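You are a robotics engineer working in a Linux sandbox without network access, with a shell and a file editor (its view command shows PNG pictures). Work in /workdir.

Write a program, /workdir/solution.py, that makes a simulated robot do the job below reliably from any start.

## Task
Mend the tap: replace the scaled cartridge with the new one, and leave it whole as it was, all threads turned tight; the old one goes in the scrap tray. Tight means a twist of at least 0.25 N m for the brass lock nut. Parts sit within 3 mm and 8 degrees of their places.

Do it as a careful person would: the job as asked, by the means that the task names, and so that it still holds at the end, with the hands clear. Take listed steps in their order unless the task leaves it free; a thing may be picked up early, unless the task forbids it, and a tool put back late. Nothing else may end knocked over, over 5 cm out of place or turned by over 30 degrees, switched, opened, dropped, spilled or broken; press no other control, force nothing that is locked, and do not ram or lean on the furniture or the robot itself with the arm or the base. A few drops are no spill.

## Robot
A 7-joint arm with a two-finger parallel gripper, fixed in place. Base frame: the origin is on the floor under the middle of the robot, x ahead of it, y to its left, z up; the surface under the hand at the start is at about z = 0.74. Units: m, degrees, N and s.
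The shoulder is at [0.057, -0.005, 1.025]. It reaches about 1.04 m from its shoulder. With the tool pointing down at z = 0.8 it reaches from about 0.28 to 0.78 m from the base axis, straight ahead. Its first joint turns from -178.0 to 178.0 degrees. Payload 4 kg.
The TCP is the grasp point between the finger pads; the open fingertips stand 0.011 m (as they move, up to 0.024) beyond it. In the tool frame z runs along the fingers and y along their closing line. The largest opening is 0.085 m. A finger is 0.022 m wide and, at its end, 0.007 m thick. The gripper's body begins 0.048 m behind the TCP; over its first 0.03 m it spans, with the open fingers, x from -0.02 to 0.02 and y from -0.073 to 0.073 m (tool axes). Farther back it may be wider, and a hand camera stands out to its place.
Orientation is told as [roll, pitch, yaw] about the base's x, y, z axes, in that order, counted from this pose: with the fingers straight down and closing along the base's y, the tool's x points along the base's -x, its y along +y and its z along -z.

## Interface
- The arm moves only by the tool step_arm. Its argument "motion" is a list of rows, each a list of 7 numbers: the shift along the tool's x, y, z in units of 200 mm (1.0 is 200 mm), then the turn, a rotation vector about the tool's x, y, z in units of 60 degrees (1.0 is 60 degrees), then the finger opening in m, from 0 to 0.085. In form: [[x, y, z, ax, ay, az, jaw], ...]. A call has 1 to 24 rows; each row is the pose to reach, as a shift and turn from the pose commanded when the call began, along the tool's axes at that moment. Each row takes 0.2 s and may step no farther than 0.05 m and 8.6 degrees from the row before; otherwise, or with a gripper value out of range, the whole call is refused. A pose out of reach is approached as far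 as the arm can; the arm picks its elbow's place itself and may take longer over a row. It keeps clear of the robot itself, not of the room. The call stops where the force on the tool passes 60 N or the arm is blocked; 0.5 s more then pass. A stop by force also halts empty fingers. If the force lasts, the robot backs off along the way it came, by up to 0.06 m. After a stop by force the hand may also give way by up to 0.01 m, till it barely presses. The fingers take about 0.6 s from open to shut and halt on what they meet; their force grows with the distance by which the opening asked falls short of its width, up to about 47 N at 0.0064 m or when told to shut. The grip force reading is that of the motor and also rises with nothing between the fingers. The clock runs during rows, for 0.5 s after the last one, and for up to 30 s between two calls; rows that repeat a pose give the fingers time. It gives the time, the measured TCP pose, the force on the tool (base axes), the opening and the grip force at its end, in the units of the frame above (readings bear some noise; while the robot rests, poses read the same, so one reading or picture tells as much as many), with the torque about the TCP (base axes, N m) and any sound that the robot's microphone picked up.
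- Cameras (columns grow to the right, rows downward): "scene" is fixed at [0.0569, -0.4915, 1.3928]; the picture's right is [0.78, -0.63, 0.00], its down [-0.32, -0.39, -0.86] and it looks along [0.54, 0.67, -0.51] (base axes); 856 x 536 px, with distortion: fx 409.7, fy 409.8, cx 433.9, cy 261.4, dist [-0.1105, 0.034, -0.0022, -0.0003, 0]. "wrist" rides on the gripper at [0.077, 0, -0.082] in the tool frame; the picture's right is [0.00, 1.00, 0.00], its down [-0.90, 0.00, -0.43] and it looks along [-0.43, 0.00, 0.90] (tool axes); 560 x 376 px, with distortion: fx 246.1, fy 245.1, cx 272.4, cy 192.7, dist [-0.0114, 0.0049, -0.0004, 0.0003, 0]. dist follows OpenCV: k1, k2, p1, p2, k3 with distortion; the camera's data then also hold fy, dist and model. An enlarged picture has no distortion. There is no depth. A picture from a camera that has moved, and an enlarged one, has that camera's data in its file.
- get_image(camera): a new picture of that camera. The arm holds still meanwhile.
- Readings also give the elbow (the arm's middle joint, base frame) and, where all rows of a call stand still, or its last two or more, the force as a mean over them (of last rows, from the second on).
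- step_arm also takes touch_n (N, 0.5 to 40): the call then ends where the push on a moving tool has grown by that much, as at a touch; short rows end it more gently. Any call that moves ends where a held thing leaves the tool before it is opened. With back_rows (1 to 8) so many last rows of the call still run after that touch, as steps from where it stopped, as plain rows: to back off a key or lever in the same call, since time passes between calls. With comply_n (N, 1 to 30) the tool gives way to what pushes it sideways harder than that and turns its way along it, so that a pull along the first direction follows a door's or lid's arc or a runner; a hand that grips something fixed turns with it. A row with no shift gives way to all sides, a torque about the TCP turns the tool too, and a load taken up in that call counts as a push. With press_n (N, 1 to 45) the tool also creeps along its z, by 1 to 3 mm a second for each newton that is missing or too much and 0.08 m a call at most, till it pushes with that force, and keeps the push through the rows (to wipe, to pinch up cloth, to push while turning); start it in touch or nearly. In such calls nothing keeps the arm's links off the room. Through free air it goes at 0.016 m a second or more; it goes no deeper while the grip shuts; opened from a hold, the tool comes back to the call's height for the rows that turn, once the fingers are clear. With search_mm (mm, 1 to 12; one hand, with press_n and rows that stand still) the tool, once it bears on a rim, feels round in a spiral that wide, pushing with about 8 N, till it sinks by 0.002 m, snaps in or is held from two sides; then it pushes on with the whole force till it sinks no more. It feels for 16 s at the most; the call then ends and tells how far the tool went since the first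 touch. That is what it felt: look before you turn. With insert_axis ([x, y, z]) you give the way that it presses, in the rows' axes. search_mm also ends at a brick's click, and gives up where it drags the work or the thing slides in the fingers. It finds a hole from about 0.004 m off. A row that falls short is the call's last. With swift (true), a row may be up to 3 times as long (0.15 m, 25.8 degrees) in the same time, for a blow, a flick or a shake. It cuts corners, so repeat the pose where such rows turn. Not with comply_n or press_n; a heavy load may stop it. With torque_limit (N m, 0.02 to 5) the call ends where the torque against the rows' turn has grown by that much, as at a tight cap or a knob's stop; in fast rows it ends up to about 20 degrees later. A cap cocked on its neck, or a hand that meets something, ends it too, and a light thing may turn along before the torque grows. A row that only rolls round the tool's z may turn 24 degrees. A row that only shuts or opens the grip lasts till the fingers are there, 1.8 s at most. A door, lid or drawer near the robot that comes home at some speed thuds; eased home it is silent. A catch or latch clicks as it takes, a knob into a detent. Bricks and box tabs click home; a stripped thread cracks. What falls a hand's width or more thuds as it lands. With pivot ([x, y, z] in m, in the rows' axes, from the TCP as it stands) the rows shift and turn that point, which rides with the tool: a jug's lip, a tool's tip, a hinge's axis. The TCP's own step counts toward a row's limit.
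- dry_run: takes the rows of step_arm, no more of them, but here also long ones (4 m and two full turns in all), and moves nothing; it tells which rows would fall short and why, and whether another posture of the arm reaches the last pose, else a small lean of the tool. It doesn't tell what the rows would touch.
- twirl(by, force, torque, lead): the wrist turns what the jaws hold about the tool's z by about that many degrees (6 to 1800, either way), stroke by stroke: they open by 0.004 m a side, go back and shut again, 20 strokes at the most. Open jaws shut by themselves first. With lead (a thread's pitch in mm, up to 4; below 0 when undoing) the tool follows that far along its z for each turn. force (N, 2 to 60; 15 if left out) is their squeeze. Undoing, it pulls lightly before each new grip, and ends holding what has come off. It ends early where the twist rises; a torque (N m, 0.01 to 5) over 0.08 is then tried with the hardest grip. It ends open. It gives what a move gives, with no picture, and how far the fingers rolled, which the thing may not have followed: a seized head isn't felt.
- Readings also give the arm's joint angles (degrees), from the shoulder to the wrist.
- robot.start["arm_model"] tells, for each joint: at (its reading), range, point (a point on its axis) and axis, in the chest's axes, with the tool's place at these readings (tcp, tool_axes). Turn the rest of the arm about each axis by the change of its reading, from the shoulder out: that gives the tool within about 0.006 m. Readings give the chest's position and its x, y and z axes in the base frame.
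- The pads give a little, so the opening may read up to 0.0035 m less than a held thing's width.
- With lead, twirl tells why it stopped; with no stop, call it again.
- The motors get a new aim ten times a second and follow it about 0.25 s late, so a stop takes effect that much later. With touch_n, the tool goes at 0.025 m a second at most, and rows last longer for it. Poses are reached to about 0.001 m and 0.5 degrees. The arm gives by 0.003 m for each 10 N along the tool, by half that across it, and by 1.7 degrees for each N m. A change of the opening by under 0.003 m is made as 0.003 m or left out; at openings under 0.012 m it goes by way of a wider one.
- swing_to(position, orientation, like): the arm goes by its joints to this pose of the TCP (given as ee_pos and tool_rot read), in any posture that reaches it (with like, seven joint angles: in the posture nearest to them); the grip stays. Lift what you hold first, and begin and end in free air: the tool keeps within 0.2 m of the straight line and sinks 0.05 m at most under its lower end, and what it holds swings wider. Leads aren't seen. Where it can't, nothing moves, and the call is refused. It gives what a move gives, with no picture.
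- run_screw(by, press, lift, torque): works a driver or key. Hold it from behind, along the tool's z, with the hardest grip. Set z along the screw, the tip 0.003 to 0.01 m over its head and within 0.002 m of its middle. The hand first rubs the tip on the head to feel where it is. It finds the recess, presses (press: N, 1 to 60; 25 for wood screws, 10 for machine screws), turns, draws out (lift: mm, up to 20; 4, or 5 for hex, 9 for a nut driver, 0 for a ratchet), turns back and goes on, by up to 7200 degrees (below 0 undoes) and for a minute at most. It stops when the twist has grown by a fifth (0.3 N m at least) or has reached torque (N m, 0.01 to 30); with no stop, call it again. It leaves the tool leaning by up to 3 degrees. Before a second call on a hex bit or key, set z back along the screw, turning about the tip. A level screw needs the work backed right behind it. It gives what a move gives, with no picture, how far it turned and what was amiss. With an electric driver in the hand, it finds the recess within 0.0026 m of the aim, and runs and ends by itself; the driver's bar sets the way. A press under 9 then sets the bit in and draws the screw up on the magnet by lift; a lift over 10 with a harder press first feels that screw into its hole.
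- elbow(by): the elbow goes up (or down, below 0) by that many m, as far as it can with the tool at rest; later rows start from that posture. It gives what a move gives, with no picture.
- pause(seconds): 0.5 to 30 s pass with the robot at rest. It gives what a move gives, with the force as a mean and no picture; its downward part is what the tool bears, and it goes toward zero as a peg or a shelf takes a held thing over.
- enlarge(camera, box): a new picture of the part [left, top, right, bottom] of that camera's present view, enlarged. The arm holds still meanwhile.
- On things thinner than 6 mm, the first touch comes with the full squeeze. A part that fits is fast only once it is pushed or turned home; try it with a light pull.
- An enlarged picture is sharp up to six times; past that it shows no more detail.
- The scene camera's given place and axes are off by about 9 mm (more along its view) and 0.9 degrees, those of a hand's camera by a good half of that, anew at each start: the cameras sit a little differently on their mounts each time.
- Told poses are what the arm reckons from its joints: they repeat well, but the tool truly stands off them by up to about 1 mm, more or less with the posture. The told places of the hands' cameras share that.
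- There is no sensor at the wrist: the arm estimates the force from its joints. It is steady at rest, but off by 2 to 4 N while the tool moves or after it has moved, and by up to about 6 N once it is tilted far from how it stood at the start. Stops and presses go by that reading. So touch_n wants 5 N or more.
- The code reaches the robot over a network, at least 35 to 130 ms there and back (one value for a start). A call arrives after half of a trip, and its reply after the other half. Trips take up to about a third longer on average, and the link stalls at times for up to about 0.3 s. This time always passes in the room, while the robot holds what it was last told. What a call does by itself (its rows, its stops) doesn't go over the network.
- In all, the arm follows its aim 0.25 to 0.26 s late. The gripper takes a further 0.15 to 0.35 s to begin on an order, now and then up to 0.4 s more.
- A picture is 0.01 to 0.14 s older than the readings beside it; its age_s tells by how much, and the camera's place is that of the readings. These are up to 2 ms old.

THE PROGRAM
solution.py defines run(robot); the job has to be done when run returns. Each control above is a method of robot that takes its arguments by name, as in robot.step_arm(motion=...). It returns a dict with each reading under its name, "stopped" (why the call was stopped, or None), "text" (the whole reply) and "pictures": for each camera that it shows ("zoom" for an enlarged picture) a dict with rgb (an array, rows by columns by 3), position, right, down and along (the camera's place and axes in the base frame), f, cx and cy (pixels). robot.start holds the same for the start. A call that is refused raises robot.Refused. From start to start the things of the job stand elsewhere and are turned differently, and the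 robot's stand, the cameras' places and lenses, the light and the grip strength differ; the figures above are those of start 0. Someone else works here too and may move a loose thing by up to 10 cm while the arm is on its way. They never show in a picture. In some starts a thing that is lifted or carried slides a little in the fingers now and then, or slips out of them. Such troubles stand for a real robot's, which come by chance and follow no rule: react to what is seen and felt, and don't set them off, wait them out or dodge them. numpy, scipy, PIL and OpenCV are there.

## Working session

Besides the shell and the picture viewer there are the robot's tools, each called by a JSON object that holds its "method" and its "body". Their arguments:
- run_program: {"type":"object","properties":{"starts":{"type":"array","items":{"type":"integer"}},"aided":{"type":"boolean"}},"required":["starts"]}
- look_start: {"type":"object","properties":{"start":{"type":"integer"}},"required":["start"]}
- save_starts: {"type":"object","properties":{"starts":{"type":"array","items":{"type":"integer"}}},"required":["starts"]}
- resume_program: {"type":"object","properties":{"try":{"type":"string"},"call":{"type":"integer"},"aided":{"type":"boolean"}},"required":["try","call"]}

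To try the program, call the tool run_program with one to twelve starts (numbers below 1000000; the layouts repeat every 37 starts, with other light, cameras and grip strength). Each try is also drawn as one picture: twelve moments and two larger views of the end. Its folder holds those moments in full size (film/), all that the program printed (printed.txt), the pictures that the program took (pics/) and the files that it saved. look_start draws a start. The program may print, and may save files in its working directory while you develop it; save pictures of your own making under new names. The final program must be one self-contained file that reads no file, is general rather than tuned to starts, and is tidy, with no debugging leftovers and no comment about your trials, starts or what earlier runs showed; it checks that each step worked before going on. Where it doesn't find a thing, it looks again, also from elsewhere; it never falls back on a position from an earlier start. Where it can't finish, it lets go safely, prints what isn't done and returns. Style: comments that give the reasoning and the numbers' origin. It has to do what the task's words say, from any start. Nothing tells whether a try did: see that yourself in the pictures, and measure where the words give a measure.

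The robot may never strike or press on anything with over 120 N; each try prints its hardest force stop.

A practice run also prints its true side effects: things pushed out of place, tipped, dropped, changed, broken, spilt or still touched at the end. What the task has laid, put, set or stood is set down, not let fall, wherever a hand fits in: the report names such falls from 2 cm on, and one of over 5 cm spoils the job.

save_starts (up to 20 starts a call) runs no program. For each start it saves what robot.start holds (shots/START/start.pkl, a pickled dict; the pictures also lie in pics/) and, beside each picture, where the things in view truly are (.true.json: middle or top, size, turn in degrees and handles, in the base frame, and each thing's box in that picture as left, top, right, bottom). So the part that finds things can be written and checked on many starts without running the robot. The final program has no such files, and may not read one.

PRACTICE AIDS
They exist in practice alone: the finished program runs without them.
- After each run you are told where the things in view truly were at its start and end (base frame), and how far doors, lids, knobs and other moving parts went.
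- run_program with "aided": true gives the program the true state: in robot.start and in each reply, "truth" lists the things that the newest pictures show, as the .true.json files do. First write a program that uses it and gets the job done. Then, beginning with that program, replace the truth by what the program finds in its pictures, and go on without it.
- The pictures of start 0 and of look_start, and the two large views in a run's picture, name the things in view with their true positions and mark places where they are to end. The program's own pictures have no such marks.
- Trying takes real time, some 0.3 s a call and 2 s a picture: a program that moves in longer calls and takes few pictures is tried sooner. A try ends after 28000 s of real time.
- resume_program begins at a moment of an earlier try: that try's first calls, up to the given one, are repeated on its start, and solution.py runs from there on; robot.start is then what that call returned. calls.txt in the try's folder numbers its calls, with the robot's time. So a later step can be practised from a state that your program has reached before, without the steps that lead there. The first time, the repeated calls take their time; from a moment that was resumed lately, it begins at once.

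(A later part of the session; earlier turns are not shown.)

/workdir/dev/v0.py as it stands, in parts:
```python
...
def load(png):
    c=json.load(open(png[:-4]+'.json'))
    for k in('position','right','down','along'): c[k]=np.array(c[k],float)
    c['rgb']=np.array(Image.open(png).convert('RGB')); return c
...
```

View /workdir/pics/a.png

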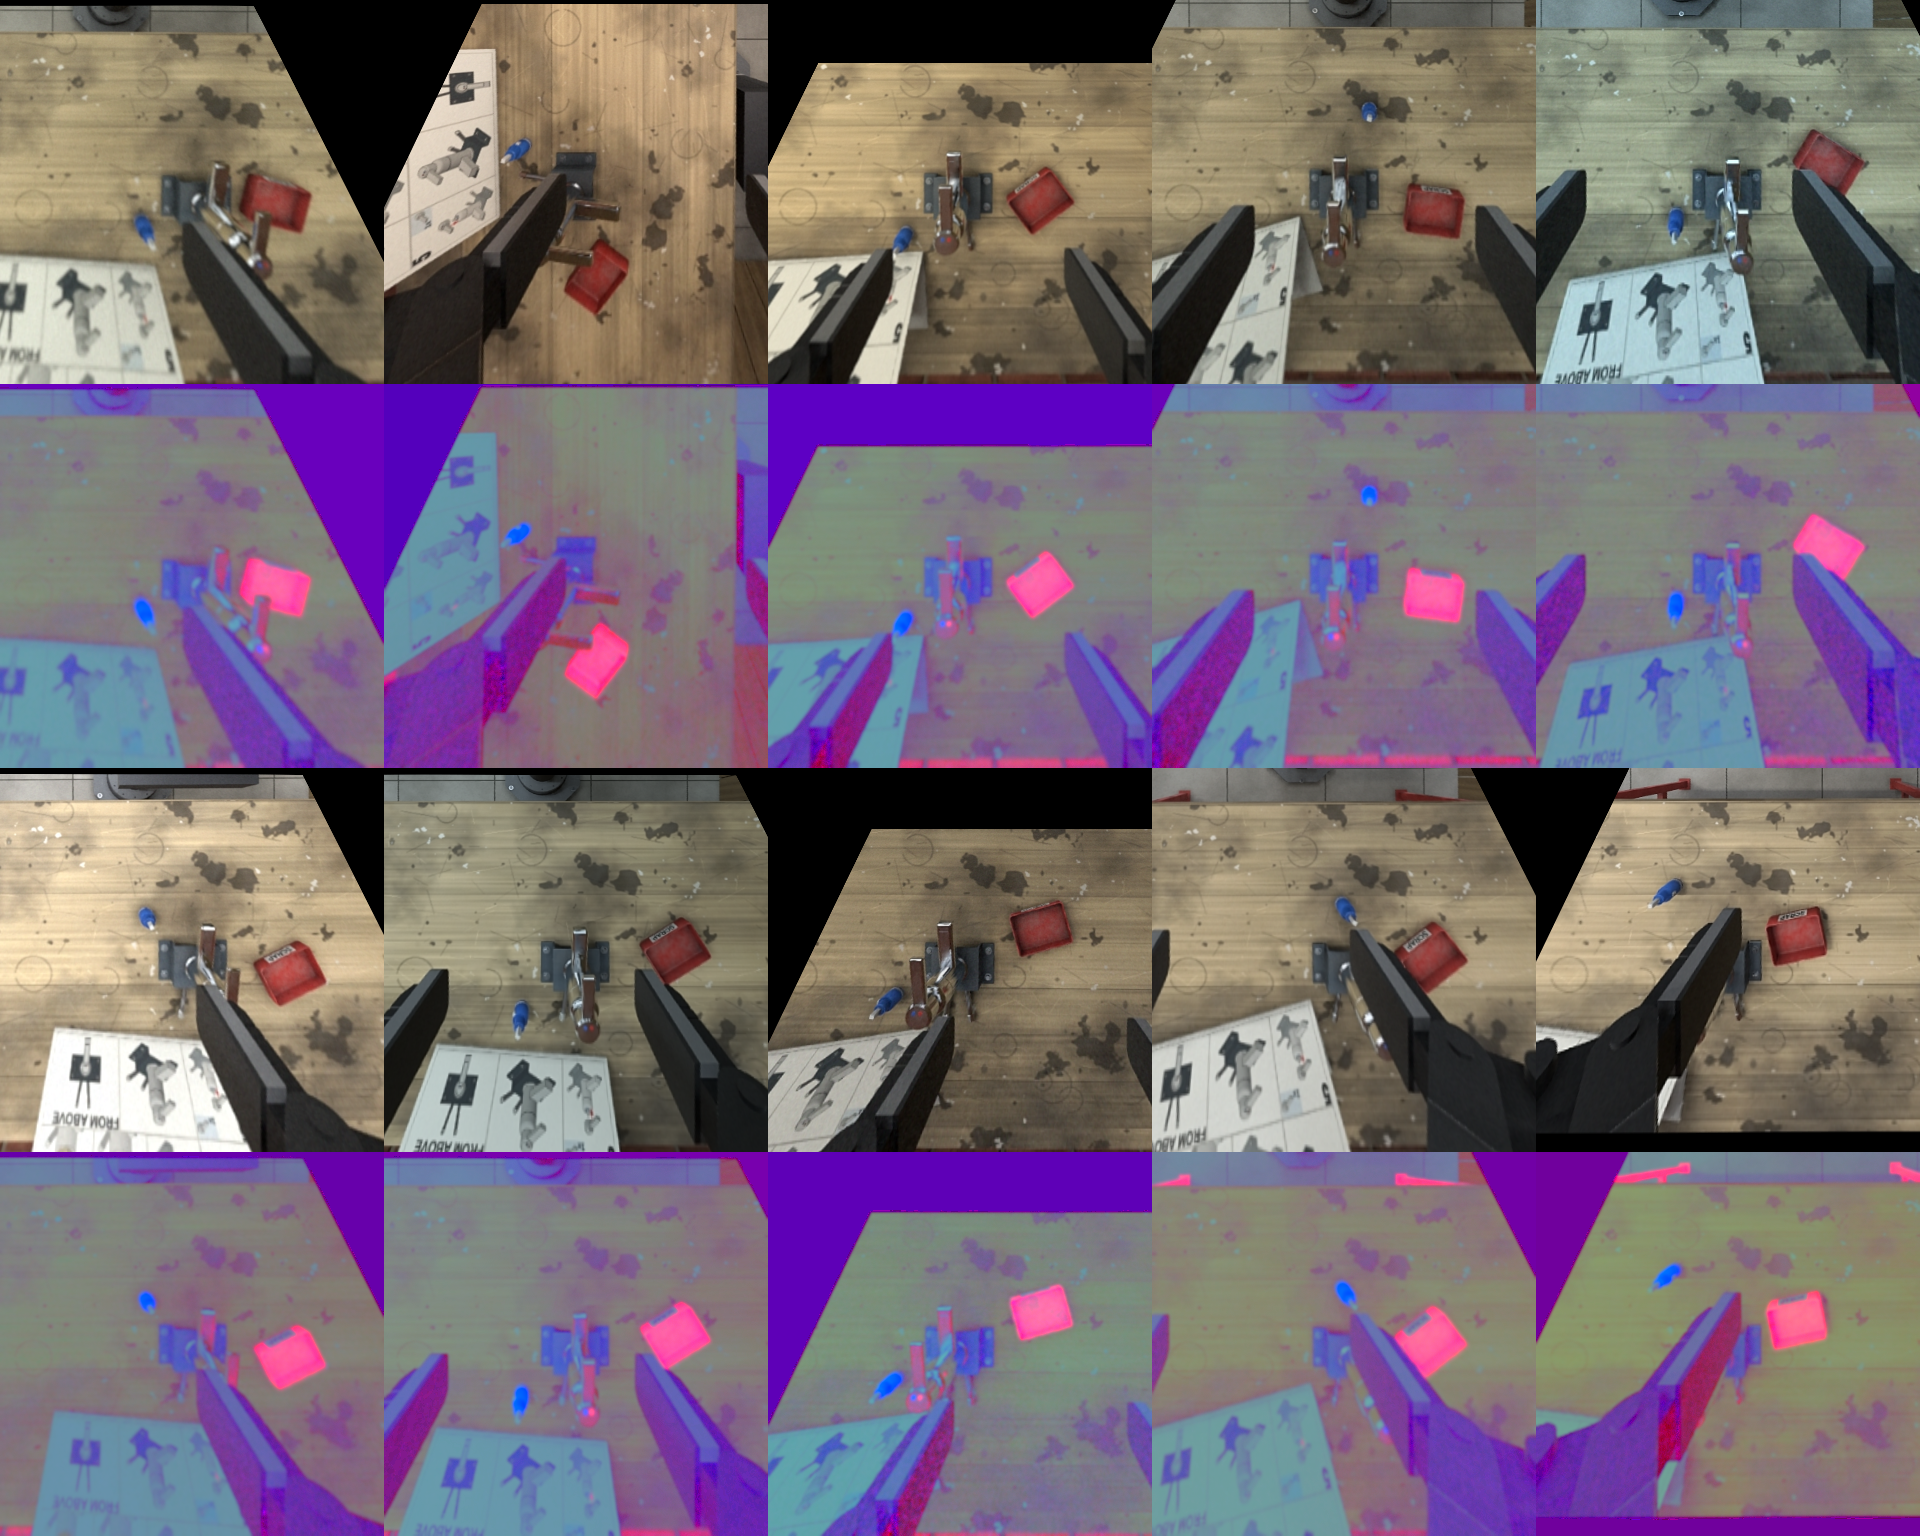

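```bash
cd /workdir; mkdir -p src; cat > src/a_head.py <<'E'
import cv2
import numpy as np
from scipy.optimize import least_squares, minimize
from scipy.spatial.transform import Rotation

BENCH = 0.74
UP = np.array([0.0, 0.0, 1.0])


def unit(angle):
    """Level unit vector at this heading (degrees)."""
    return np.array([np.cos(np.radians(angle)), np.sin(np.radians(angle))])


def heading(v):
    return float(np.degrees(np.arctan2(v[1], v[0])))


def wrap(angle):
    return (angle + 180.0) % 360.0 - 180.0


def at(xy, height):
    """The point that high above the bench."""
    return np.array([xy[0], xy[1], BENCH + height])


def tool_axes(roll, pitch, yaw):
    """Columns: the tool's axes in the base frame, for angles as the robot tells them."""
    return Rotation.from_euler("xyz", [roll, pitch, yaw], degrees=True).as_matrix() @ np.diag([-1.0, 1.0, -1.0])
E
cat > src/b_arm.py <<'E'


class Arm:
    """Collects rows with to() and wait(), and sends them with run()."""

    def __init__(self, robot):
        self.robot = robot
        self.reading = robot.start
        self.base = np.array(robot.start["arm_model"]["point"][0][:2]) + robot.start["chest position"][:2]
        self.jaw = min(0.085, self.reading["opening"])
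        self.lean = 0.0
        self.queue = []
        # The last joint reads about twist - 180, which tells on which side of its dead zone the hand is.
        self.yaw = self.bearing(self.reading["ee_pos"]) + self.reading["joint angles"][6] + 180.0
        self.sync()

    def bearing(self, xy):
        return heading(np.asarray(xy)[:2] - self.base)

    def sync(self):
        self.pos = self.sent_pos = self.here()
        self.sent_axes = tool_axes(*self.reading["tool_rot"])
        self.yaw += wrap(heading(self.sent_axes[:, 1]) - 90.0 - self.yaw)

    def here(self):
        return np.array(self.reading["ee_pos"], float)

    def to(self, pos=None, yaw=None, lean=None, jaw=None, step=0.045, turn=8.0):
        start = np.r_[self.pos, self.yaw, self.lean]
        self.pos = self.pos if pos is None else np.array(pos, float)
        self.yaw = self.yaw if yaw is None else yaw
        self.lean = self.lean if lean is None else lean
        self.jaw = self.jaw if jaw is None else jaw
        change = np.r_[self.pos, self.yaw, self.lean] - start
        count = max(1, int(np.ceil(max(np.linalg.norm(change[:3]) / step, np.linalg.norm(change[3:]) / turn))))
        self.queue += [(start + change * i / count, self.jaw) for i in range(1, count + 1)]
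        return self

    def wait(self, rows):
        self.queue += [(np.r_[self.pos, self.yaw, self.lean], self.jaw)] * rows
        return self

    def run(self, **options):
        queue, self.queue = self.queue, []
        for first in range(0, len(queue), 24):
            rows, spin, long_rows = [], np.zeros(3), False
            last_pos, last_axes = self.sent_pos, self.sent_axes
            for pose, jaw in queue[first:first + 24]:
                axes = tool_axes(0.0, pose[4], pose[3])
                vector = Rotation.from_matrix(self.sent_axes.T @ axes).as_rotvec(degrees=True)
                if np.linalg.norm(vector - spin) > 180.0:
                    vector *= 1.0 - 360.0 / np.linalg.norm(vector)
                spin = vector
                long_rows |= np.linalg.norm(pose[:3] - last_pos) > 0.0495
                long_rows |= np.degrees(Rotation.from_matrix(last_axes.T @ axes).magnitude()) > 8.55
                last_pos, last_axes = pose[:3], axes
                rows.append(np.r_[self.sent_axes.T @ (pose[:3] - self.sent_pos) / 0.2, spin / 60.0, jaw].tolist())
            extra = {"swift": True} if long_rows else {}
            self.reading = self.robot.step_arm(motion=rows, **options, **extra)
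            self.sent_pos, self.sent_axes = last_pos, last_axes
            if self.reading["stopped"]:
                self.sync()
                break
        return self.reading
E
cat > dev/survey.py <<'E'


def show(arm,t=''):
    l=arm.reading; print(t,'t',l['time'],l['ee_pos'],'err',np.round((arm.here()-arm.pos)*1000,1),l['tool_rot'],round(wrap(arm.yaw),1),'q',l['joint angles'],l['stopped'])
def snap(robot,arm,name,P=None,size=0.07):
    import pickle
    r=robot.get_image(camera='wrist'); pickle.dump(r,open(name+'.pkl','wb'))
    if P is not None:
        c=r['pictures']['wrist']; d=P-c['position']; z=d@c['along']
        u,v=c['cx']+c['f']*(d@c['right'])/z, c['cy']+c['f']*(d@c['down'])/z; h=c['f']*size/z/2
        r=robot.enlarge(camera='wrist',box=[max(0,int(u-h*1.49)),max(0,int(v-h)),int(u+h*1.49),int(v+h)]); pickle.dump(r,open(name+'z.pkl','wb'))
    return r
def run(robot):
    import pickle
    pickle.dump(robot.start,open('vA.pkl','wb'))
    arm=Arm(robot); show(arm)
    T={t['name']:t for t in robot.start['truth']}
    tray=np.array(T['scrap tray'].get('top',T['scrap tray'].get('centre'))[:2])
    b=arm.bearing(tray); tw=arm.yaw-arm.bearing(arm.pos)
    p=arm.base+0.45*unit((b+arm.bearing(arm.pos))/2)
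    arm.to(at(p,0.38),yaw=arm.bearing(p)+(90 if tw<180 else 270),step=0.06,turn=16).wait(2).run(); show(arm,'B')
    r=snap(robot,arm,'vB'); T.update({t['name']:t for t in r['truth']})
    tap=np.array(T['chrome dome shroud']['centre'][:2]); b=arm.bearing(tap)
    p=tap-0.07*unit(b)
    arm.to(at(p,0.33),yaw=b+180,step=0.06,turn=16).wait(2).run(); show(arm,'C')
    r=snap(robot,arm,'vC',at(tap,0.02),0.2); T.update({t['name']:t for t in r['truth']})
    p=tap-0.05*unit(b)
    arm.to(at(p,0.225)).wait(2).run(); show(arm,'D')
    snap(robot,arm,'vD',at(tap,0.10),0.13)
    c=np.array(T['new cartridge']['centre'][:2]); b=arm.bearing(c)
    p=c-0.06*unit(b)
    arm.to(at(p,0.225),yaw=b+180).wait(2).run(); show(arm,'E')
    snap(robot,arm,'vE',at(c,0.04),0.09)
E
cat src/a_head.py src/b_arm.py dev/survey.py > solution.py
```

```text
(no output)
```

{"method": "run_program", "body": {"starts": [4,11,24,32,13,6], "aided": true}}

```text
start 4: the program ran to its end; ended at 8 s after 11 calls; force stops 0; side effects: none; picture: runs/010_start4/film.png
truly, at the start (base frame, m): new cartridge middle [0.045, -0.679, 0.775], turned -105.0 degrees; chrome dome shroud middle [0.15, -0.55, 0.861], turned 180.0 degrees; chrome mixer lever middle [0.15, -0.513, 0.897], turned 180.0 degrees; scrap tray top [0.36, -0.493, 0.744], turned 143.0 degrees
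truly, at the end (base frame, m): new cartridge middle [0.045, -0.679, 0.775], turned -105.0 degrees; chrome dome shroud middle [0.15, -0.55, 0.861], turned 180.0 degrees; chrome mixer lever middle [0.15, -0.513, 0.897], turned 180.0 degrees; scrap tray top [0.36, -0.493, 0.744], turned 143.0 degrees; mixer tap leaflet middle [0.018, -0.841, 0.873], turned -179.0 degrees; scrap tray middle [0.36, -0.493, 0.755], turned 143.0 degrees
 t 0.0 [-0.1321, -0.353, 1.1435] err [0. 0. 0.] [0.0, 0.1, 0.0] 0.0 q [-102.0, 12.1, 22.1, 75.6, -4.5, 93.1, -56.6] None
B t 1.8 [0.0714, -0.4503, 1.1202] err [ 0.5 -0.3  0.2] [0.0, 0.2, 1.3] 1.4 q [-78.4, 18.9, 15.5, 70.3, -4.8, 91.4, -85.7] None
C t 4.3 [0.1386, -0.4818, 1.0703] err [-0.1 -0.9  0.3] [0.2, -0.1, 99.3] 99.3 q [-94.0, 26.4, -22.5, 69.8, 10.0, 85.7, -7.8] None
D t 6.1 [0.1424, -0.5006, 0.9647] err [ 0.5  0.1 -0.3] [0.2, 0.0, 99.2] 99.3 q [-93.8, 32.6, -21.9, 79.9, 12.6, 70.0, -10.1] None
E t 8.0 [0.046, -0.6191, 0.965] err [-0.3 -0.1  0. ] [0.2, -0.1, 88.6] 88.7 q [-97.2, 48.0, -15.5, 49.5, 11.7, 83.8, -6.1] None

start 11: the program ran to its end; ended at 9 s after 11 calls; force stops 0; side effects: none; picture: runs/010_start11/film.png
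truly, at the start (base frame, m): new cartridge middle [0.761, 0.028, 0.775], turned 131.0 degrees; chrome dome shroud middle [0.7, 0.15, 0.861], turned -90.0 degrees; chrome mixer lever middle [0.663, 0.15, 0.897], turned -90.0 degrees; scrap tray top [0.623, 0.39, 0.744], turned -121.0 degrees
truly, at the end (base frame, m): new cartridge middle [0.761, 0.028, 0.775], turned 131.0 degrees; chrome dome shroud middle [0.7, 0.15, 0.861], turned -90.0 degrees; chrome mixer lever middle [0.663, 0.15, 0.897], turned -90.0 degrees; scrap tray top [0.623, 0.39, 0.744], turned -121.0 degrees; mixer tap leaflet middle [0.978, -0.011, 0.873], turned -80.0 degrees; scrap tray middle [0.623, 0.39, 0.755], turned -121.0 degrees
 t 0.0 [0.3705, 0.0663, 1.1809] err [0. 0. 0.] [0.0, 0.0, 0.1] 0.1 q [117.9, -23.4, 72.6, 82.5, 23.0, 103.7, 139.0] None
B t 2.3 [0.4736, 0.1785, 1.1195] err [ 0.5 -0.1 -0.5] [0.0, 0.1, -66.4] -66.6 q [165.0, -26.9, 118.9, 71.5, 23.3, 94.3, 72.2] None
C t 5.0 [0.6316, 0.1335, 1.0695] err [-0.2 -0.5 -0.5] [0.2, 0.1, -166.9] -166.8 q [175.3, -45.3, 133.0, 44.3, 32.0, 99.4, -13.3] None
D t 6.8 [0.6515, 0.1383, 0.9651] err [ 0.2 -0.3  0.1] [0.2, 0.1, -166.9] -166.8 q [173.5, -50.3, 134.5, 55.4, 33.7, 85.3, -16.5] None
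E t 8.6 [0.701, 0.0252, 0.9649] err [-0.  -0.4 -0.1] [0.0, 0.1, -177.7] -177.7 q [167.1, -55.2, 137.1, 42.9, 34.1, 90.3, -12.5] None

start 24: the program ran to its end; ended at 9 s after 11 calls; force stops 0; side effects: none; picture: runs/010_start24/film.png
truly, at the start (base frame, m): new cartridge middle [0.686, -0.151, 0.775], turned 10.0 degrees; chrome dome shroud middle [0.75, 0.0, 0.861], turned -90.0 degrees; chrome mixer lever middle [0.713, 0.0, 0.897], turned -90.0 degrees; scrap tray top [0.707, 0.262, 0.744], turned -103.0 degrees
truly, at the end (base frame, m): new cartridge middle [0.686, -0.151, 0.775], turned 10.0 degrees; chrome dome shroud middle [0.75, 0.0, 0.861], turned -90.0 degrees; chrome mixer lever middle [0.713, 0.0, 0.897], turned -90.0 degrees; scrap tray top [0.707, 0.262, 0.744], turned -103.0 degrees; mixer tap leaflet middle [1.021, -0.167, 0.873], turned -88.0 degrees
 t 0.0 [0.3712, 0.0623, 1.1945] err [0. 0. 0.] [0.0, 0.0, 0.1] 0.1 q [118.8, -23.9, 72.3, 79.7, 23.7, 106.5, 139.1] None
B t 2.3 [0.4909, 0.1292, 1.1201] err [-0.3 -0.   0.1] [0.0, -0.3, -73.4] -73.3 q [158.8, -26.5, 119.7, 71.5, 23.1, 94.3, 72.1] None
C t 4.9 [0.6801, -0.0002, 1.0701] err [ 0.1 -0.2  0.1] [0.0, 0.0, -180.0] -180.0 q [170.5, -50.0, 148.6, 28.7, 24.4, 104.5, -5.5] None
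D t 6.8 [0.7, -0.0006, 0.9652] err [ 0.  -0.6  0.2] [0.0, 0.1, -179.9] -180.0 q [165.8, -54.1, 141.5, 43.4, 30.3, 89.4, -11.0] None
E t 9.0 [0.6273, -0.1373, 0.9648] err [-0.4 -0.4 -0.2] [-0.2, 0.1, 166.4] 166.4 q [146.8, -45.1, 141.8, 62.6, 26.2, 80.1, -14.3] None

start 32: the program ran to its end; ended at 9 s after 11 calls; force stops 0; side effects: none; picture: runs/010_start32/film.png
truly, at the start (base frame, m): new cartridge middle [0.511, -0.127, 0.775], turned 180.0 degrees; chrome dome shroud middle [0.7, 0.0, 0.861], turned -90.0 degrees; chrome mixer lever middle [0.663, 0.0, 0.897], turned -90.0 degrees; scrap tray top [0.624, 0.177, 0.744], turned -78.0 degrees
truly, at the end (base frame, m): new cartridge middle [0.511, -0.127, 0.775], turned 180.0 degrees; chrome dome shroud middle [0.7, 0.0, 0.861], turned -90.0 degrees; chrome mixer lever middle [0.663, 0.0, 0.897], turned -90.0 degrees; scrap tray top [0.624, 0.177, 0.744], turned -78.0 degrees; scrap tray middle [0.624, 0.177, 0.755], turned -78.0 degrees
 t 0.0 [0.2704, 0.2611, 1.1496] err [0. 0. 0.] [0.0, 0.0, 0.0] 0.0 q [49.0, 3.0, -2.1, 84.5, 0.1, 92.6, 128.9] None
B t 1.8 [0.432, 0.253, 1.1196] err [ 0.3 -0.3 -0.4] [0.1, -0.1, -55.9] -55.7 q [40.0, 18.7, 8.9, 70.4, -2.7, 91.1, 92.5] None
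C t 4.5 [0.6303, -0.0006, 1.0702] err [ 0.3 -0.6  0.2] [0.0, 0.1, 179.9] -180.0 q [16.2, 40.2, 41.0, 49.7, -25.2, 97.0, 14.0] None
D t 6.2 [0.6496, -0.0, 0.9649] err [-0.4  0.  -0.1] [0.0, 0.0, 180.0] -180.0 q [16.9, 45.0, 38.4, 60.6, -26.2, 82.2, 16.2] None
E t 8.5 [0.453, -0.1113, 0.9647] err [-0.2 -0.5 -0.3] [0.0, 0.2, 164.2] 164.3 q [20.0, 22.6, 49.8, 101.6, -19.0, 64.4, 20.1] None

start 13: the program ran to its end; ended at 9 s after 11 calls; force stops 0; side effects: none; picture: runs/010_start13/film.png
truly, at the start (base frame, m): new cartridge middle [0.486, -0.066, 0.775], turned 116.0 degrees; chrome dome shroud middle [0.6, 0.05, 0.861], turned -90.0 degrees; chrome mixer lever middle [0.563, 0.05, 0.897], turned -90.0 degrees; scrap tray top [0.623, 0.278, 0.744], turned -63.0 degrees
truly, at the end (base frame, m): new cartridge middle [0.486, -0.066, 0.775], turned 116.0 degrees; chrome dome shroud middle [0.6, 0.05, 0.861], turned -90.0 degrees; chrome mixer lever middle [0.563, 0.05, 0.897], turned -90.0 degrees; scrap tray middle [0.623, 0.278, 0.755], turned -63.0 degrees
 t 0.0 [0.3332, -0.1742, 1.1907] err [0. 0. 0.] [0.0, 0.0, 0.0] 0.0 q [-0.7, 1.3, 33.6, 78.8, -0.7, 100.1, -145.9] None
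B t 2.2 [0.5095, -0.0243, 1.1197] err [ 0.1  0.2 -0.3] [0.2, -0.1, 86.7] 86.9 q [7.0, 19.0, 15.8, 70.2, -5.2, 91.7, -85.4] None
C t 4.8 [0.5296, 0.0428, 1.0701] err [-0.7 -0.7  0.1] [0.0, 0.1, -174.6] -174.7 q [-9.6, 24.1, -23.6, 73.5, 9.5, 84.2, -7.7] None
D t 6.7 [0.55, 0.0452, 0.9647] err [-0.2 -0.2 -0.3] [0.0, 0.1, -174.7] -174.7 q [-8.4, 30.5, -21.7, 83.3, 11.7, 68.4, -9.7] None
E t 8.7 [0.4263, -0.0568, 0.9653] err [-0.4  0.   0.3] [-0.2, 0.0, 171.3] 171.2 q [-25.1, 15.0, -19.9, 106.1, 5.7, 59.9, -5.7] None

start 6: the program ran to its end; ended at 9 s after 11 calls; force stops 0; side effects: none; picture: runs/010_start6/film.png
truly, at the start (base frame, m): new cartridge middle [0.7, -0.126, 0.775], turned 129.0 degrees; chrome dome shroud middle [0.6, 0.0, 0.861], turned -90.0 degrees; chrome mixer lever middle [0.563, 0.0, 0.897], turned -90.0 degrees; scrap tray top [0.609, 0.198, 0.744], turned -53.0 degrees; scrap tray middle [0.609, 0.198, 0.755], turned -53.0 degrees
truly, at the end (base frame, m): new cartridge middle [0.7, -0.126, 0.775], turned 129.0 degrees; chrome dome shroud middle [0.6, 0.0, 0.861], turned -90.0 degrees; chrome mixer lever middle [0.563, 0.0, 0.897], turned -90.0 degrees; scrap tray top [0.609, 0.198, 0.744], turned -53.0 degrees; mixer tap leaflet middle [0.852, -0.29, 0.873], turned -86.0 degrees; scrap tray middle [0.609, 0.198, 0.755], turned -53.0 degrees
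 t 0.0 [0.4564, 0.0532, 1.1133] err [0. 0. 0.] [0.0, 0.0, 0.1] 0.1 q [-36.6, 23.5, -67.8, 79.2, 21.6, 91.4, 151.2] None
B t 2.2 [0.4973, 0.1062, 1.1204] err [ 0.2 -0.7  0.4] [-0.2, 0.0, -76.5] -76.3 q [8.7, 19.3, -7.4, 69.6, 2.5, 91.5, 87.9] None
C t 4.8 [0.5297, -0.0007, 1.0703] err [-0.3 -0.7  0.3] [-0.1, -0.2, -179.9] -180.0 q [15.4, 22.7, 24.5, 75.0, -9.3, 84.5, 8.4] None
D t 6.7 [0.5499, -0.0006, 0.965] err [-0.1 -0.6  0. ] [0.0, -0.2, -179.8] -180.0 q [15.2, 29.4, 24.5, 84.7, -12.6, 68.9, 11.3] None
E t 8.8 [0.6408, -0.1152, 0.9648] err [-0.3 -0.8 -0.2] [0.1, 0.1, 168.9] 168.9 q [0.3, 43.4, 25.8, 59.7, -17.6, 80.3, 10.9] None
```

```bash
cd /workdir; ls -ld --time-style=full-iso runs/* | cut -c30- | tail -6
```

```text
 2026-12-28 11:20:12.879905580 +0000 runs/010_start11
 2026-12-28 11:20:18.139905343 +0000 runs/010_start13
 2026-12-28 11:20:59.555903483 +0000 runs/010_start24
 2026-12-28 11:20:12.439905599 +0000 runs/010_start32
 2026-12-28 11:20:58.587903527 +0000 runs/010_start4
 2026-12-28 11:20:18.539905325 +0000 runs/010_start6
```

```bash
cd /workdir; ls runs/010_start4; python3 - <<'E'
import pickle,numpy as np
from PIL import Image
rows=[]
for s in (4,11,24,13):
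    r=[]
    for n in ('vB','vC','vCz','vDz','vEz'):
        d=pickle.load(open(f'runs/010_start{s}/{n}.pkl','rb')); c=list(d['pictures'].values())[0]
        r.append(np.array(Image.fromarray(c['rgb']).resize((392,263),Image.LANCZOS)))
    rows.append(np.hstack(r))
Image.fromarray(np.vstack(rows)).save('pics/a.png')
E
```

```text
calls.txt
film
film.png
pics
printed.txt
solution.py
vA.pkl
vB.pkl
vC.pkl
vCz.pkl
vD.pkl
vDz.pkl
vE.pkl
vEz.pkl
```

View /workdir/pics/a.png

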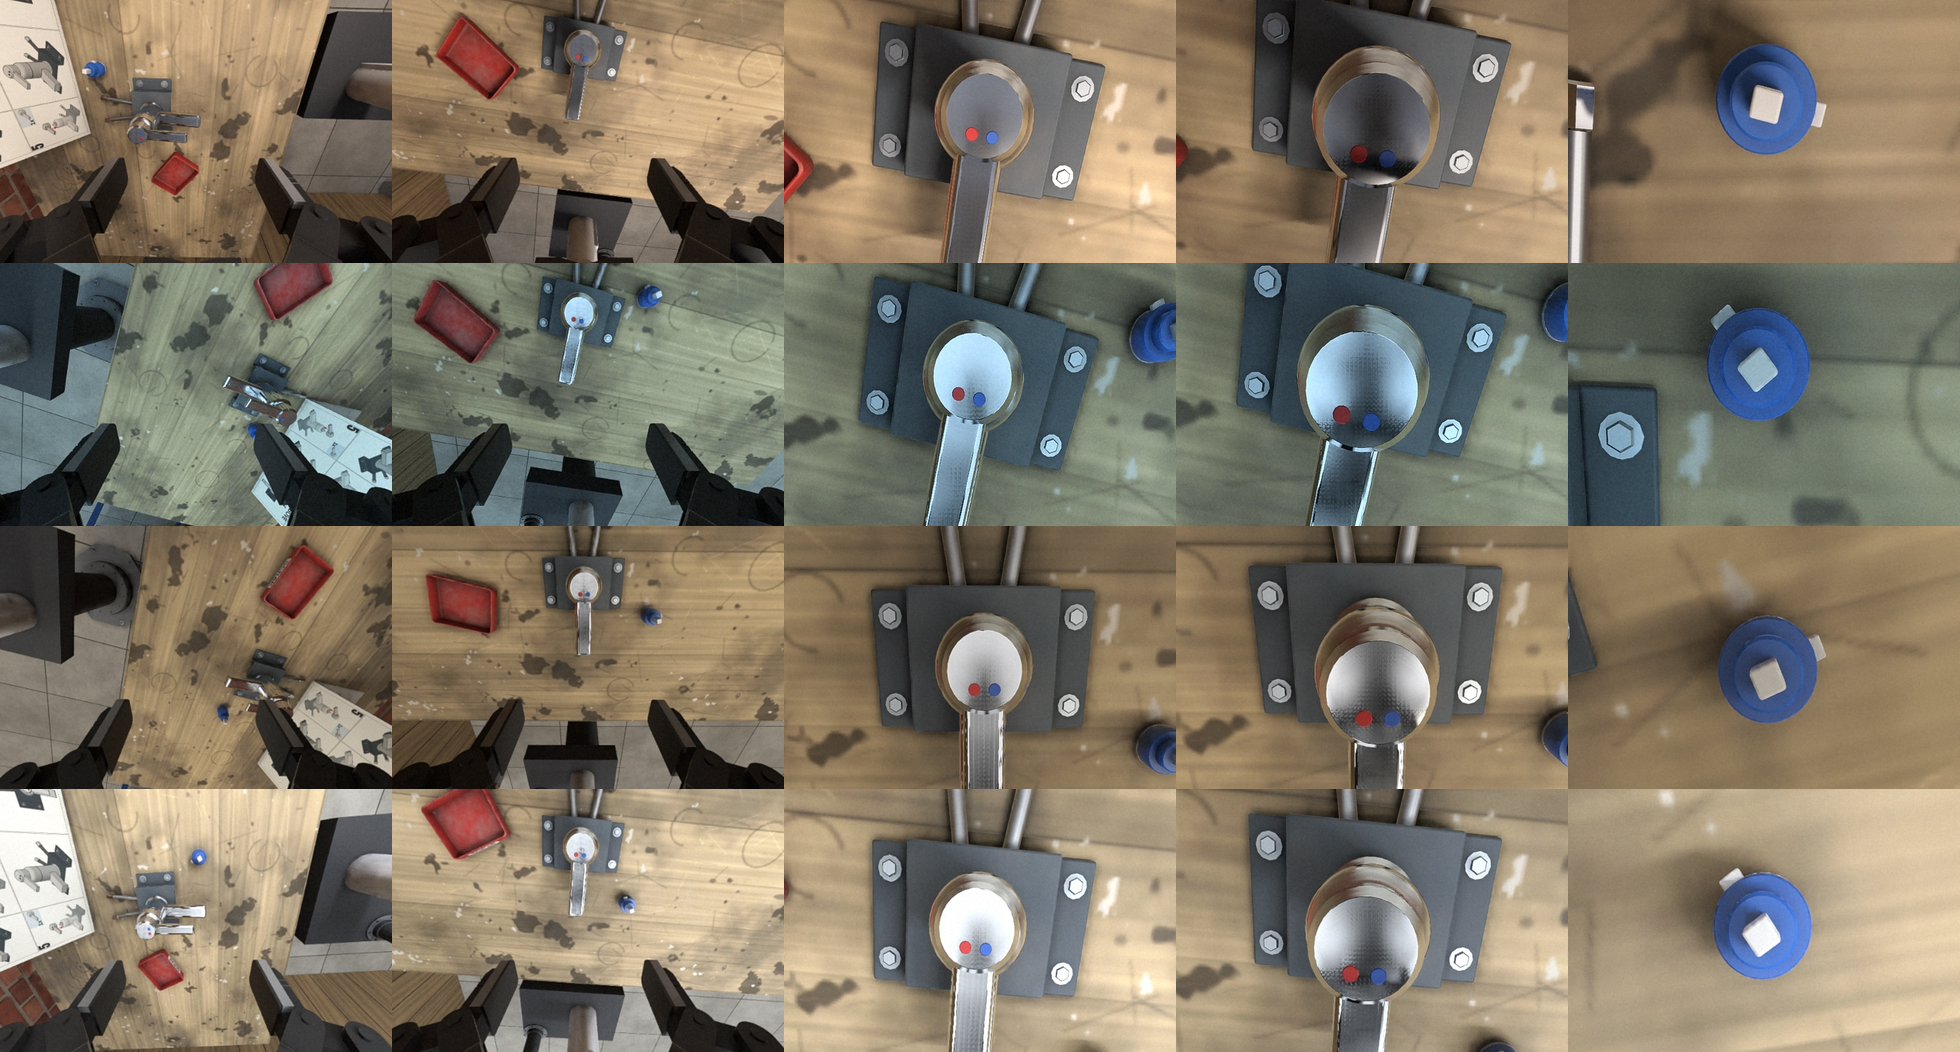

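```bash
cd /workdir; cat > src/c_view.py <<'E'


class Grid:
    """A square patch of a level plane: rows run along the base's x, columns along its y."""

    def __init__(self, centre, half, cell):
        self.cell = cell
        self.size = 2 * int(round(half / cell)) + 1
        self.corner = np.array(centre[:2], float) - cell * (self.size // 2)
        self.xy = self.corner + cell * np.stack(np.indices((self.size, self.size)), axis=-1)

    def place(self, row_col):
        return self.corner + self.cell * np.asarray(row_col, float)

    def index(self, xy):
        return (np.asarray(xy)[..., :2] - self.corner) / self.cell


class View:
    """A picture of the hand camera. 'mount' is the camera's error on its bracket, shared by all views."""

    def __init__(self, reading, mount, name="wrist"):
        picture = reading["pictures"][name]
        self.rgb, self.mount = picture["rgb"], mount
        self.told_pos = np.array(picture["position"], float)
        self.told_axes = Rotation.from_matrix(np.column_stack([picture[k] for k in ("right", "down", "along")])).as_matrix()
        self.focal = np.array([picture["f"], picture.get("fy", picture["f"])])
        self.centre = np.array([picture["cx"], picture["cy"]])
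        self.dist = np.array(picture.get("dist", np.zeros(5)), float)
        self.tcp = np.array(reading["ee_pos"], float)
        self.tool = tool_axes(*reading["tool_rot"])
        self.opening = reading["opening"]

    def pose(self):
        return (self.told_pos + self.told_axes @ self.mount[:3],
                self.told_axes @ Rotation.from_rotvec(self.mount[3:]).as_matrix())

    def project(self, points):
        pos, axes = self.pose()
        local = (np.asarray(points, float) - pos) @ axes
        depth = np.maximum(local[..., 2], 1e-3)
        x, y = np.clip(local[..., 0] / depth, -3, 3), np.clip(local[..., 1] / depth, -3, 3)
        k1, k2, p1, p2, k3 = self.dist
        r2 = x * x + y * y
        gain = 1 + r2 * (k1 + r2 * (k2 + r2 * k3))
        bent = np.stack([x * gain + 2 * p1 * x * y + p2 * (r2 + 2 * x * x),
                         y * gain + 2 * p2 * x * y + p1 * (r2 + 2 * y * y)], axis=-1)
        return self.centre + self.focal * bent

    def on_level(self, pixels, height):
        """Where these pixels' rays meet the level that high above the bench."""
        matrix = np.array([[self.focal[0], 0, self.centre[0]], [0, self.focal[1], self.centre[1]], [0, 0, 1]])
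        flat = cv2.undistortPoints(np.asarray(pixels, float).reshape(-1, 1, 2), matrix, self.dist).reshape(-1, 2)
        pos, axes = self.pose()
        rays = np.c_[flat, np.ones(len(flat))] @ axes.T
        return pos[:2] + rays[:, :2] * ((BENCH + height - pos[2]) / rays[:, 2:])

    def clear(self):
        """Mask of the pixels that the hand does not hide: boxes round pads and knuckles, with 7 mm to spare."""
        mask = np.ones(self.rgb.shape[:2], np.uint8)
        inner, tip = self.opening / 2 - 0.007, reach_of_tips(self.opening) + 0.007
        for side in (1, -1):
            for x, y, z in ((0.017, (inner, inner + 0.032), (-0.025, tip)), (0.027, (inner - 0.005, 0.08), (-0.05, -0.008)),
                            (0.027, (0.0, 0.08), (-0.06, -0.04))):
                corners = np.array([[a, side * b, c] for a in (-x, x) for b in y for c in z]) @ self.tool.T + self.tcp
                cv2.fillConvexPoly(mask, cv2.convexHull(self.project(corners).astype(np.int32)), 0)
        return mask

    def flat(self, image, grid, height=0.0):
        """The image, as it lies on the level that high above the bench."""
        pixels = self.project(np.dstack([grid.xy, np.full(grid.xy.shape[:2], BENCH + height)])).astype(np.float32)
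        return cv2.remap(image, pixels[..., 0], pixels[..., 1], cv2.INTER_LINEAR)


def reach_of_tips(opening):
    """How far the fingertips stand beyond the TCP: 11 mm open, 24 mm shut, on the arc of the finger links."""
    return 0.024 - 0.013 * (opening / 0.085) ** 2


class Calibration:
    """Finds the camera's error on its bracket: only with the right one do all views agree about the bench's marks."""

    def __init__(self):
        self.mount = np.zeros(6)
        self.seen, self.pairs = [], []

    def add(self, view):
        pos = view.pose()[0]
        drop = pos[2] - BENCH
        grid = Grid(pos, min(0.5, 1.3 * drop), 0.0012)
        grey = cv2.cvtColor(view.flat(view.rgb, grid), cv2.COLOR_RGB2GRAY)
        mask = cv2.erode(view.flat(view.clear(), grid), np.ones((15, 15), np.uint8))
        keys, words = cv2.SIFT_create(1500, contrastThreshold=0.012).detectAndCompute(grey, mask)
        if len(keys) < 10:
            return
        # OpenCV's SIFT tells places a quarter pixel too far down and right.
        spots = grid.place(np.array([k.pt[::-1] for k in keys]) - 0.25)
        pixels = view.project(np.c_[spots, np.full(len(spots), BENCH)])
        for other, other_pixels, other_words in self.seen:
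            near = np.linalg.norm(spots[:, None] - other.on_level(other_pixels, 0.0)[None], axis=2) < 0.05
            found = cv2.BFMatcher().knnMatch(words, other_words, k=2, mask=near.astype(np.uint8))
            good = np.array([(m[0].queryIdx, m[0].trainIdx) for m in found if len(m) == 2 and m[0].distance < 0.7 * m[1].distance])
            if len(good) >= 8:
                self.pairs.append((view, pixels[good[:, 0]], other, other_pixels[good[:, 1]]))
        self.seen.append((view, pixels, words))

    def solve(self):
        def misfit(mount):
            self.mount[:] = mount
            gaps = [(a.on_level(pa, 0.0) - b.on_level(pb, 0.0)).ravel() / 0.0008 for a, pa, b, pb in self.pairs]
            return np.concatenate(gaps + [mount / np.repeat([0.006, 0.01], 3)])

        for loss, scale in (("soft_l1", 2.0), ("cauchy", 1.0)):
            fit = least_squares(misfit, self.mount.copy(), loss=loss, f_scale=scale, x_scale=0.005)
            self.mount[:] = fit.x
        return int((np.abs(fit.fun[:-6]).reshape(-1, 2).max(axis=1) < 2).sum())
E
cat > dev/t_cal.py <<'E'
import pickle,time
from PIL import Image
np.set_printoptions(precision=2,suppress=True,linewidth=200)
ims=[]
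for s in (4,11,24,32,13,6):
    L=lambda n: pickle.load(open(f'runs/010_start{s}/{n}.pkl','rb'))
    cal=Calibration(); t0=time.process_time()
    T={t['name']:t for n in('vA','vC') for t in L(n)['truth']}
    tap=np.array(T['chrome dome shroud']['centre'][:2]); yaw=T['chrome dome shroud']['yaw']+90
    for n in ('vA','vB','vC','vD','vE'):
        v=View(L(n),cal.mount); cal.add(v)
        if n>='vC':
            k=cal.solve(); 
            out=[]
            for m in ('vCz','vDz'):
                z=View(L(m),cal.mount,'zoom'); Lg=np.log(cv2.GaussianBlur(z.rgb,(0,0),1).astype(np.float32)+4)
                d=Lg[...,0]-Lg[...,2]
                pts=[]
                for mask in ((Lg[...,0]-Lg[...,1]>0.55),(Lg[...,2]-Lg[...,0]>0.35+(0.5 if s==11 else 0.1))):
                    n_,lab,st,ce=cv2.connectedComponentsWithStats(mask.astype(np.uint8))
                    P=z.on_level(ce,0.173); ok=[i for i in range(1,n_) if np.linalg.norm(P[i]-tap)<0.018 and st[i,4]>60]
                    i=max(ok,key=lambda i:st[i,4]); q=P[i]-tap; pts.append([q@unit(yaw),q@unit(yaw+90)])
                out.append(np.r_[np.mean(pts,0),np.diff(pts,axis=0)[0]]*1000)
            print(s,n,k,cal.mount[:3]*1000,np.degrees(cal.mount[3:]),out,round(time.process_time()-t0,1))
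    z=View(L('vCz'),cal.mount,'zoom'); g=Grid(tap,0.08,0.0004)
    v=View(L('vB'),cal.mount); 
    ims.append(np.vstack([z.flat(z.rgb,g,0.004),cv2.resize(v.rgb//2+v.rgb//2*v.clear()[...,None],(401,269))]))
Image.fromarray(np.hstack(ims[:4])).save('pics/a.png')
E
cat > dev/x.sh <<'E'
#!/bin/bash
# run a dev script behind the sources
cd /workdir; f=$1; shift; cat src/[a-y]_*.py $f > /tmp/x.py; python3 /tmp/x.py "$@"
E
chmod +x dev/x.sh; dev/x.sh dev/t_cal.py
```

```text
Traceback (most recent call last):
  File "/tmp/x.py", line 221, in <module>
    v=View(L(n),cal.mount); cal.add(v)
  File "/tmp/x.py", line 124, in __init__
    self.tcp = np.array(reading["ee_pos"], float)
                        ~~~~~~~^^^^^^^^^^
KeyError: 'ee_pos'
```

View /workdir/pics/a.png

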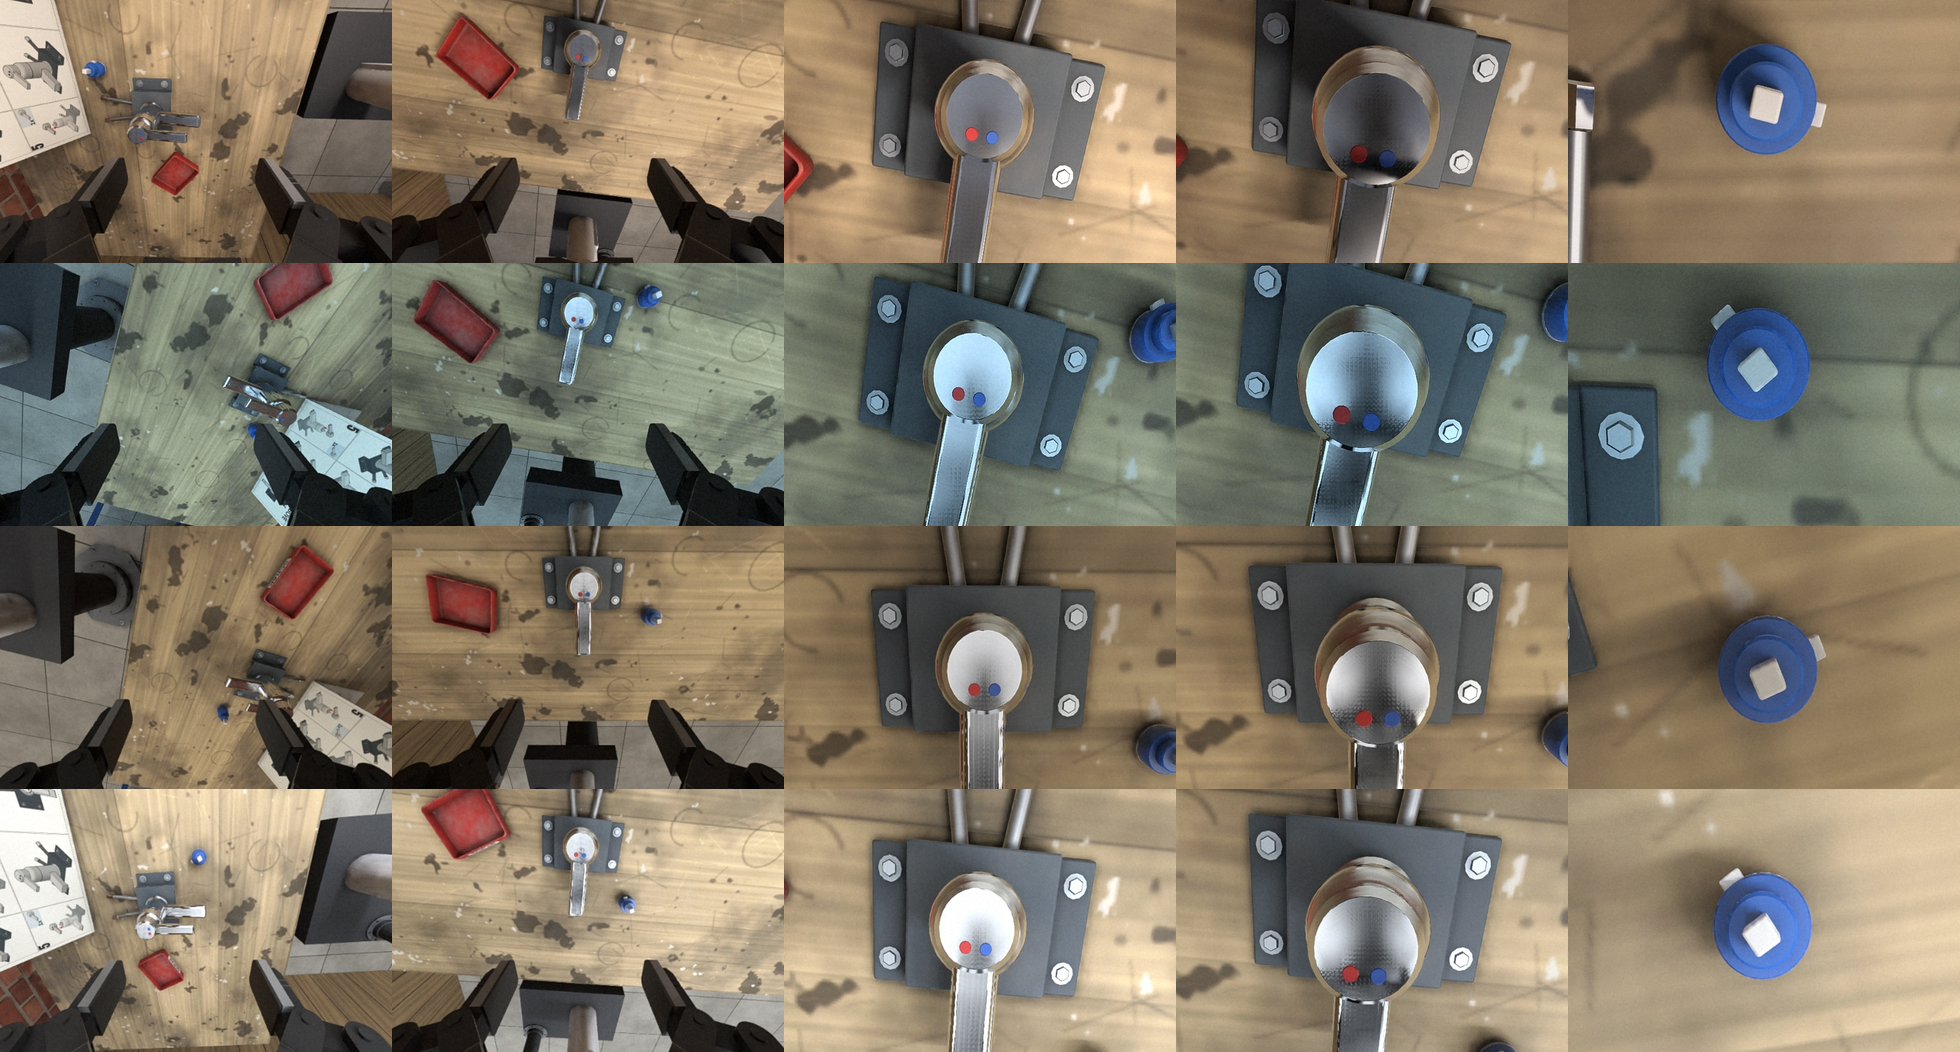

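```bash
cd /workdir; python3 - <<'E'
s=open('src/c_view.py').read()
s=s.replace('''    def __init__(self, reading, mount, name="wrist"):
        picture = reading["pictures"][name]
        self.rgb, self.mount = picture["rgb"], mount
''','''    def __init__(self, picture, camera, opening):
        self.rgb, self.mount, self.opening = picture["rgb"], camera.mount, opening
''')
s=s.replace('''        self.told_axes = Rotation.from_matrix(np.column_stack([picture[k] for k in ("right", "down", "along")])).as_matrix()
''','''        self.told_axes = camera_axes(picture)
''')
s=s.replace('''        self.tcp = np.array(reading["ee_pos"], float)
        self.tool = tool_axes(*reading["tool_rot"])
        self.opening = reading["opening"]
''','''        self.tool = self.told_axes @ camera.axes_in_tool.T
        self.tcp = self.told_pos - self.tool @ camera.pos_in_tool
''')
s=s.replace('''class View:''','''def camera_axes(picture):
    return Rotation.from_matrix(np.column_stack([picture[k] for k in ("right", "down", "along")])).as_matrix()


class View:''')
s=s.replace('''    def __init__(self):
        self.mount = np.zeros(6)
''','''    def __init__(self, start):
        tool, picture = tool_axes(*start["tool_rot"]), start["pictures"]["wrist"]
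        self.pos_in_tool = tool.T @ (np.array(picture["position"]) - start["ee_pos"])
        self.axes_in_tool = tool.T @ camera_axes(picture)
        self.mount = np.zeros(6)
''').replace('class Calibration','class Camera')
open('src/c_view.py','w').write(s)
s=open('dev/t_cal.py').read()
s=s.replace("cal=Calibration();","cal=Camera(L('vA')); V=lambda n: View(L(n)['pictures']['zoom' if n[-1]=='z' else 'wrist'],cal,0.085);")
s=s.replace("View(L(n),cal.mount)","V(n)").replace("View(L(m),cal.mount,'zoom')","V(m)").replace("View(L('vCz'),cal.mount,'zoom')","V('vCz')").replace("View(L('vB'),cal.mount)","V('vB')")
open('dev/t_cal.py','w').write(s)
E
dev/x.sh dev/t_cal.py
```

```text
4 vC 476 [0.68 6.43 3.48] [-0.62 -0.   -0.28] [array([-7.39, -1.32,  0.03, -9.69]), array([-6.45, -1.2 , -0.1 , -9.4 ])] 1.7
4 vD 813 [0.59 6.39 3.96] [-0.61  0.   -0.26] [array([-7.55, -1.32,  0.02, -9.67]), array([-6.54, -1.15, -0.1 , -9.37])] 2.3
4 vE 1157 [0.58 6.45 4.26] [-0.6  -0.   -0.21] [array([-7.65, -1.38,  0.02, -9.66]), array([-6.64, -1.17, -0.11, -9.35])] 3.1
11 vC 380 [2.53 6.46 8.36] [-0.22  0.33  0.11] [array([-7.65,  0.32, -0.01, -9.69]), array([-6.28,  0.29, -0.03, -9.54])] 1.4
11 vD 652 [2.68 6.87 8.19] [-0.17  0.3   0.26] [array([-7.69,  0.02, -0.04, -9.7 ]), array([-6.48,  0.08, -0.05, -9.56])] 2.0
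11 vE 967 [1.82 7.35 8.95] [-0.13  0.41  0.02] [array([-8.44,  0.7 ,  0.  , -9.68]), array([-7.21,  0.66, -0.01, -9.52])] 2.6
24 vC 525 [-4.12 -3.66  0.56] [-0.21  0.41 -0.62] [array([-7.97,  1.87,  0.08, -9.55]), array([-6.43,  1.66,  0.04, -9.52])] 1.3
24 vD 928 [-3.86 -3.75  0.59] [-0.22  0.38 -0.49] [array([-7.96,  1.55,  0.05, -9.55]), array([-6.39,  1.43,  0.01, -9.51])] 1.8
24 vE 1334 [-3.54 -3.99  0.25] [-0.25  0.34 -0.36] [array([-7.75,  1.18,  0.03, -9.56]), array([-6.17,  1.15, -0.01, -9.53])] 2.4
32 vC 476 [-1.89 -2.65  0.29] [-0.09  0.25 -0.44] [array([-8.66,  1.31,  0.06, -9.55]), array([-6.87,  1.13,  0.14, -9.52])] 1.4
32 vD 826 [-2.65 -1.83 -1.6 ] [ 0.02  0.36 -0.46] [array([-8.28,  1.68,  0.07, -9.64]), array([-7.08,  1.63,  0.15, -9.67])] 1.8
32 vE 1222 [ 0.51 -2.57 -1.52] [-0.14  0.05 -0.02] [array([-8.3 , -0.97, -0.02, -9.62]), array([-6.76, -1.  ,  0.06, -9.65])] 2.5
13 vC 580 [ 3.47 -1.58  0.43] [-0.28 -0.27  0.2 ] [array([-8.22, -0.64, -0.06, -9.67]), array([-6.75, -0.47,  0.04, -9.44])] 1.3
13 vD 1046 [ 3.38 -1.24  0.39] [-0.24 -0.27  0.22] [array([-8.37, -0.6 , -0.07, -9.68]), array([-7.  , -0.42,  0.03, -9.45])] 1.8
13 vE 1590 [ 3.56 -1.66  0.17] [-0.28 -0.3   0.26] [array([-8.05, -0.69, -0.07, -9.68]), array([-6.61, -0.51,  0.03, -9.45])] 2.4
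6 vC 624 [ 1.58 -3.83 -0.29] [-0.38  0.3   0.25] [array([-8.21, -1.3 , -0.05, -9.57]), array([-6.96, -1.06, -0.04, -9.51])] 1.3
6 vD 1145 [ 1.62 -3.95 -0.13] [-0.39  0.32  0.16] [array([-8.18, -1.28, -0.04, -9.56]), array([-6.88, -1.11, -0.03, -9.5 ])] 1.8
6 vE 1575 [ 0.97 -4.33  0.14] [-0.41  0.44 -0.07] [array([-8.03, -0.74,  0.01, -9.54]), array([-6.61, -0.64,  0.02, -9.47])] 2.4
```

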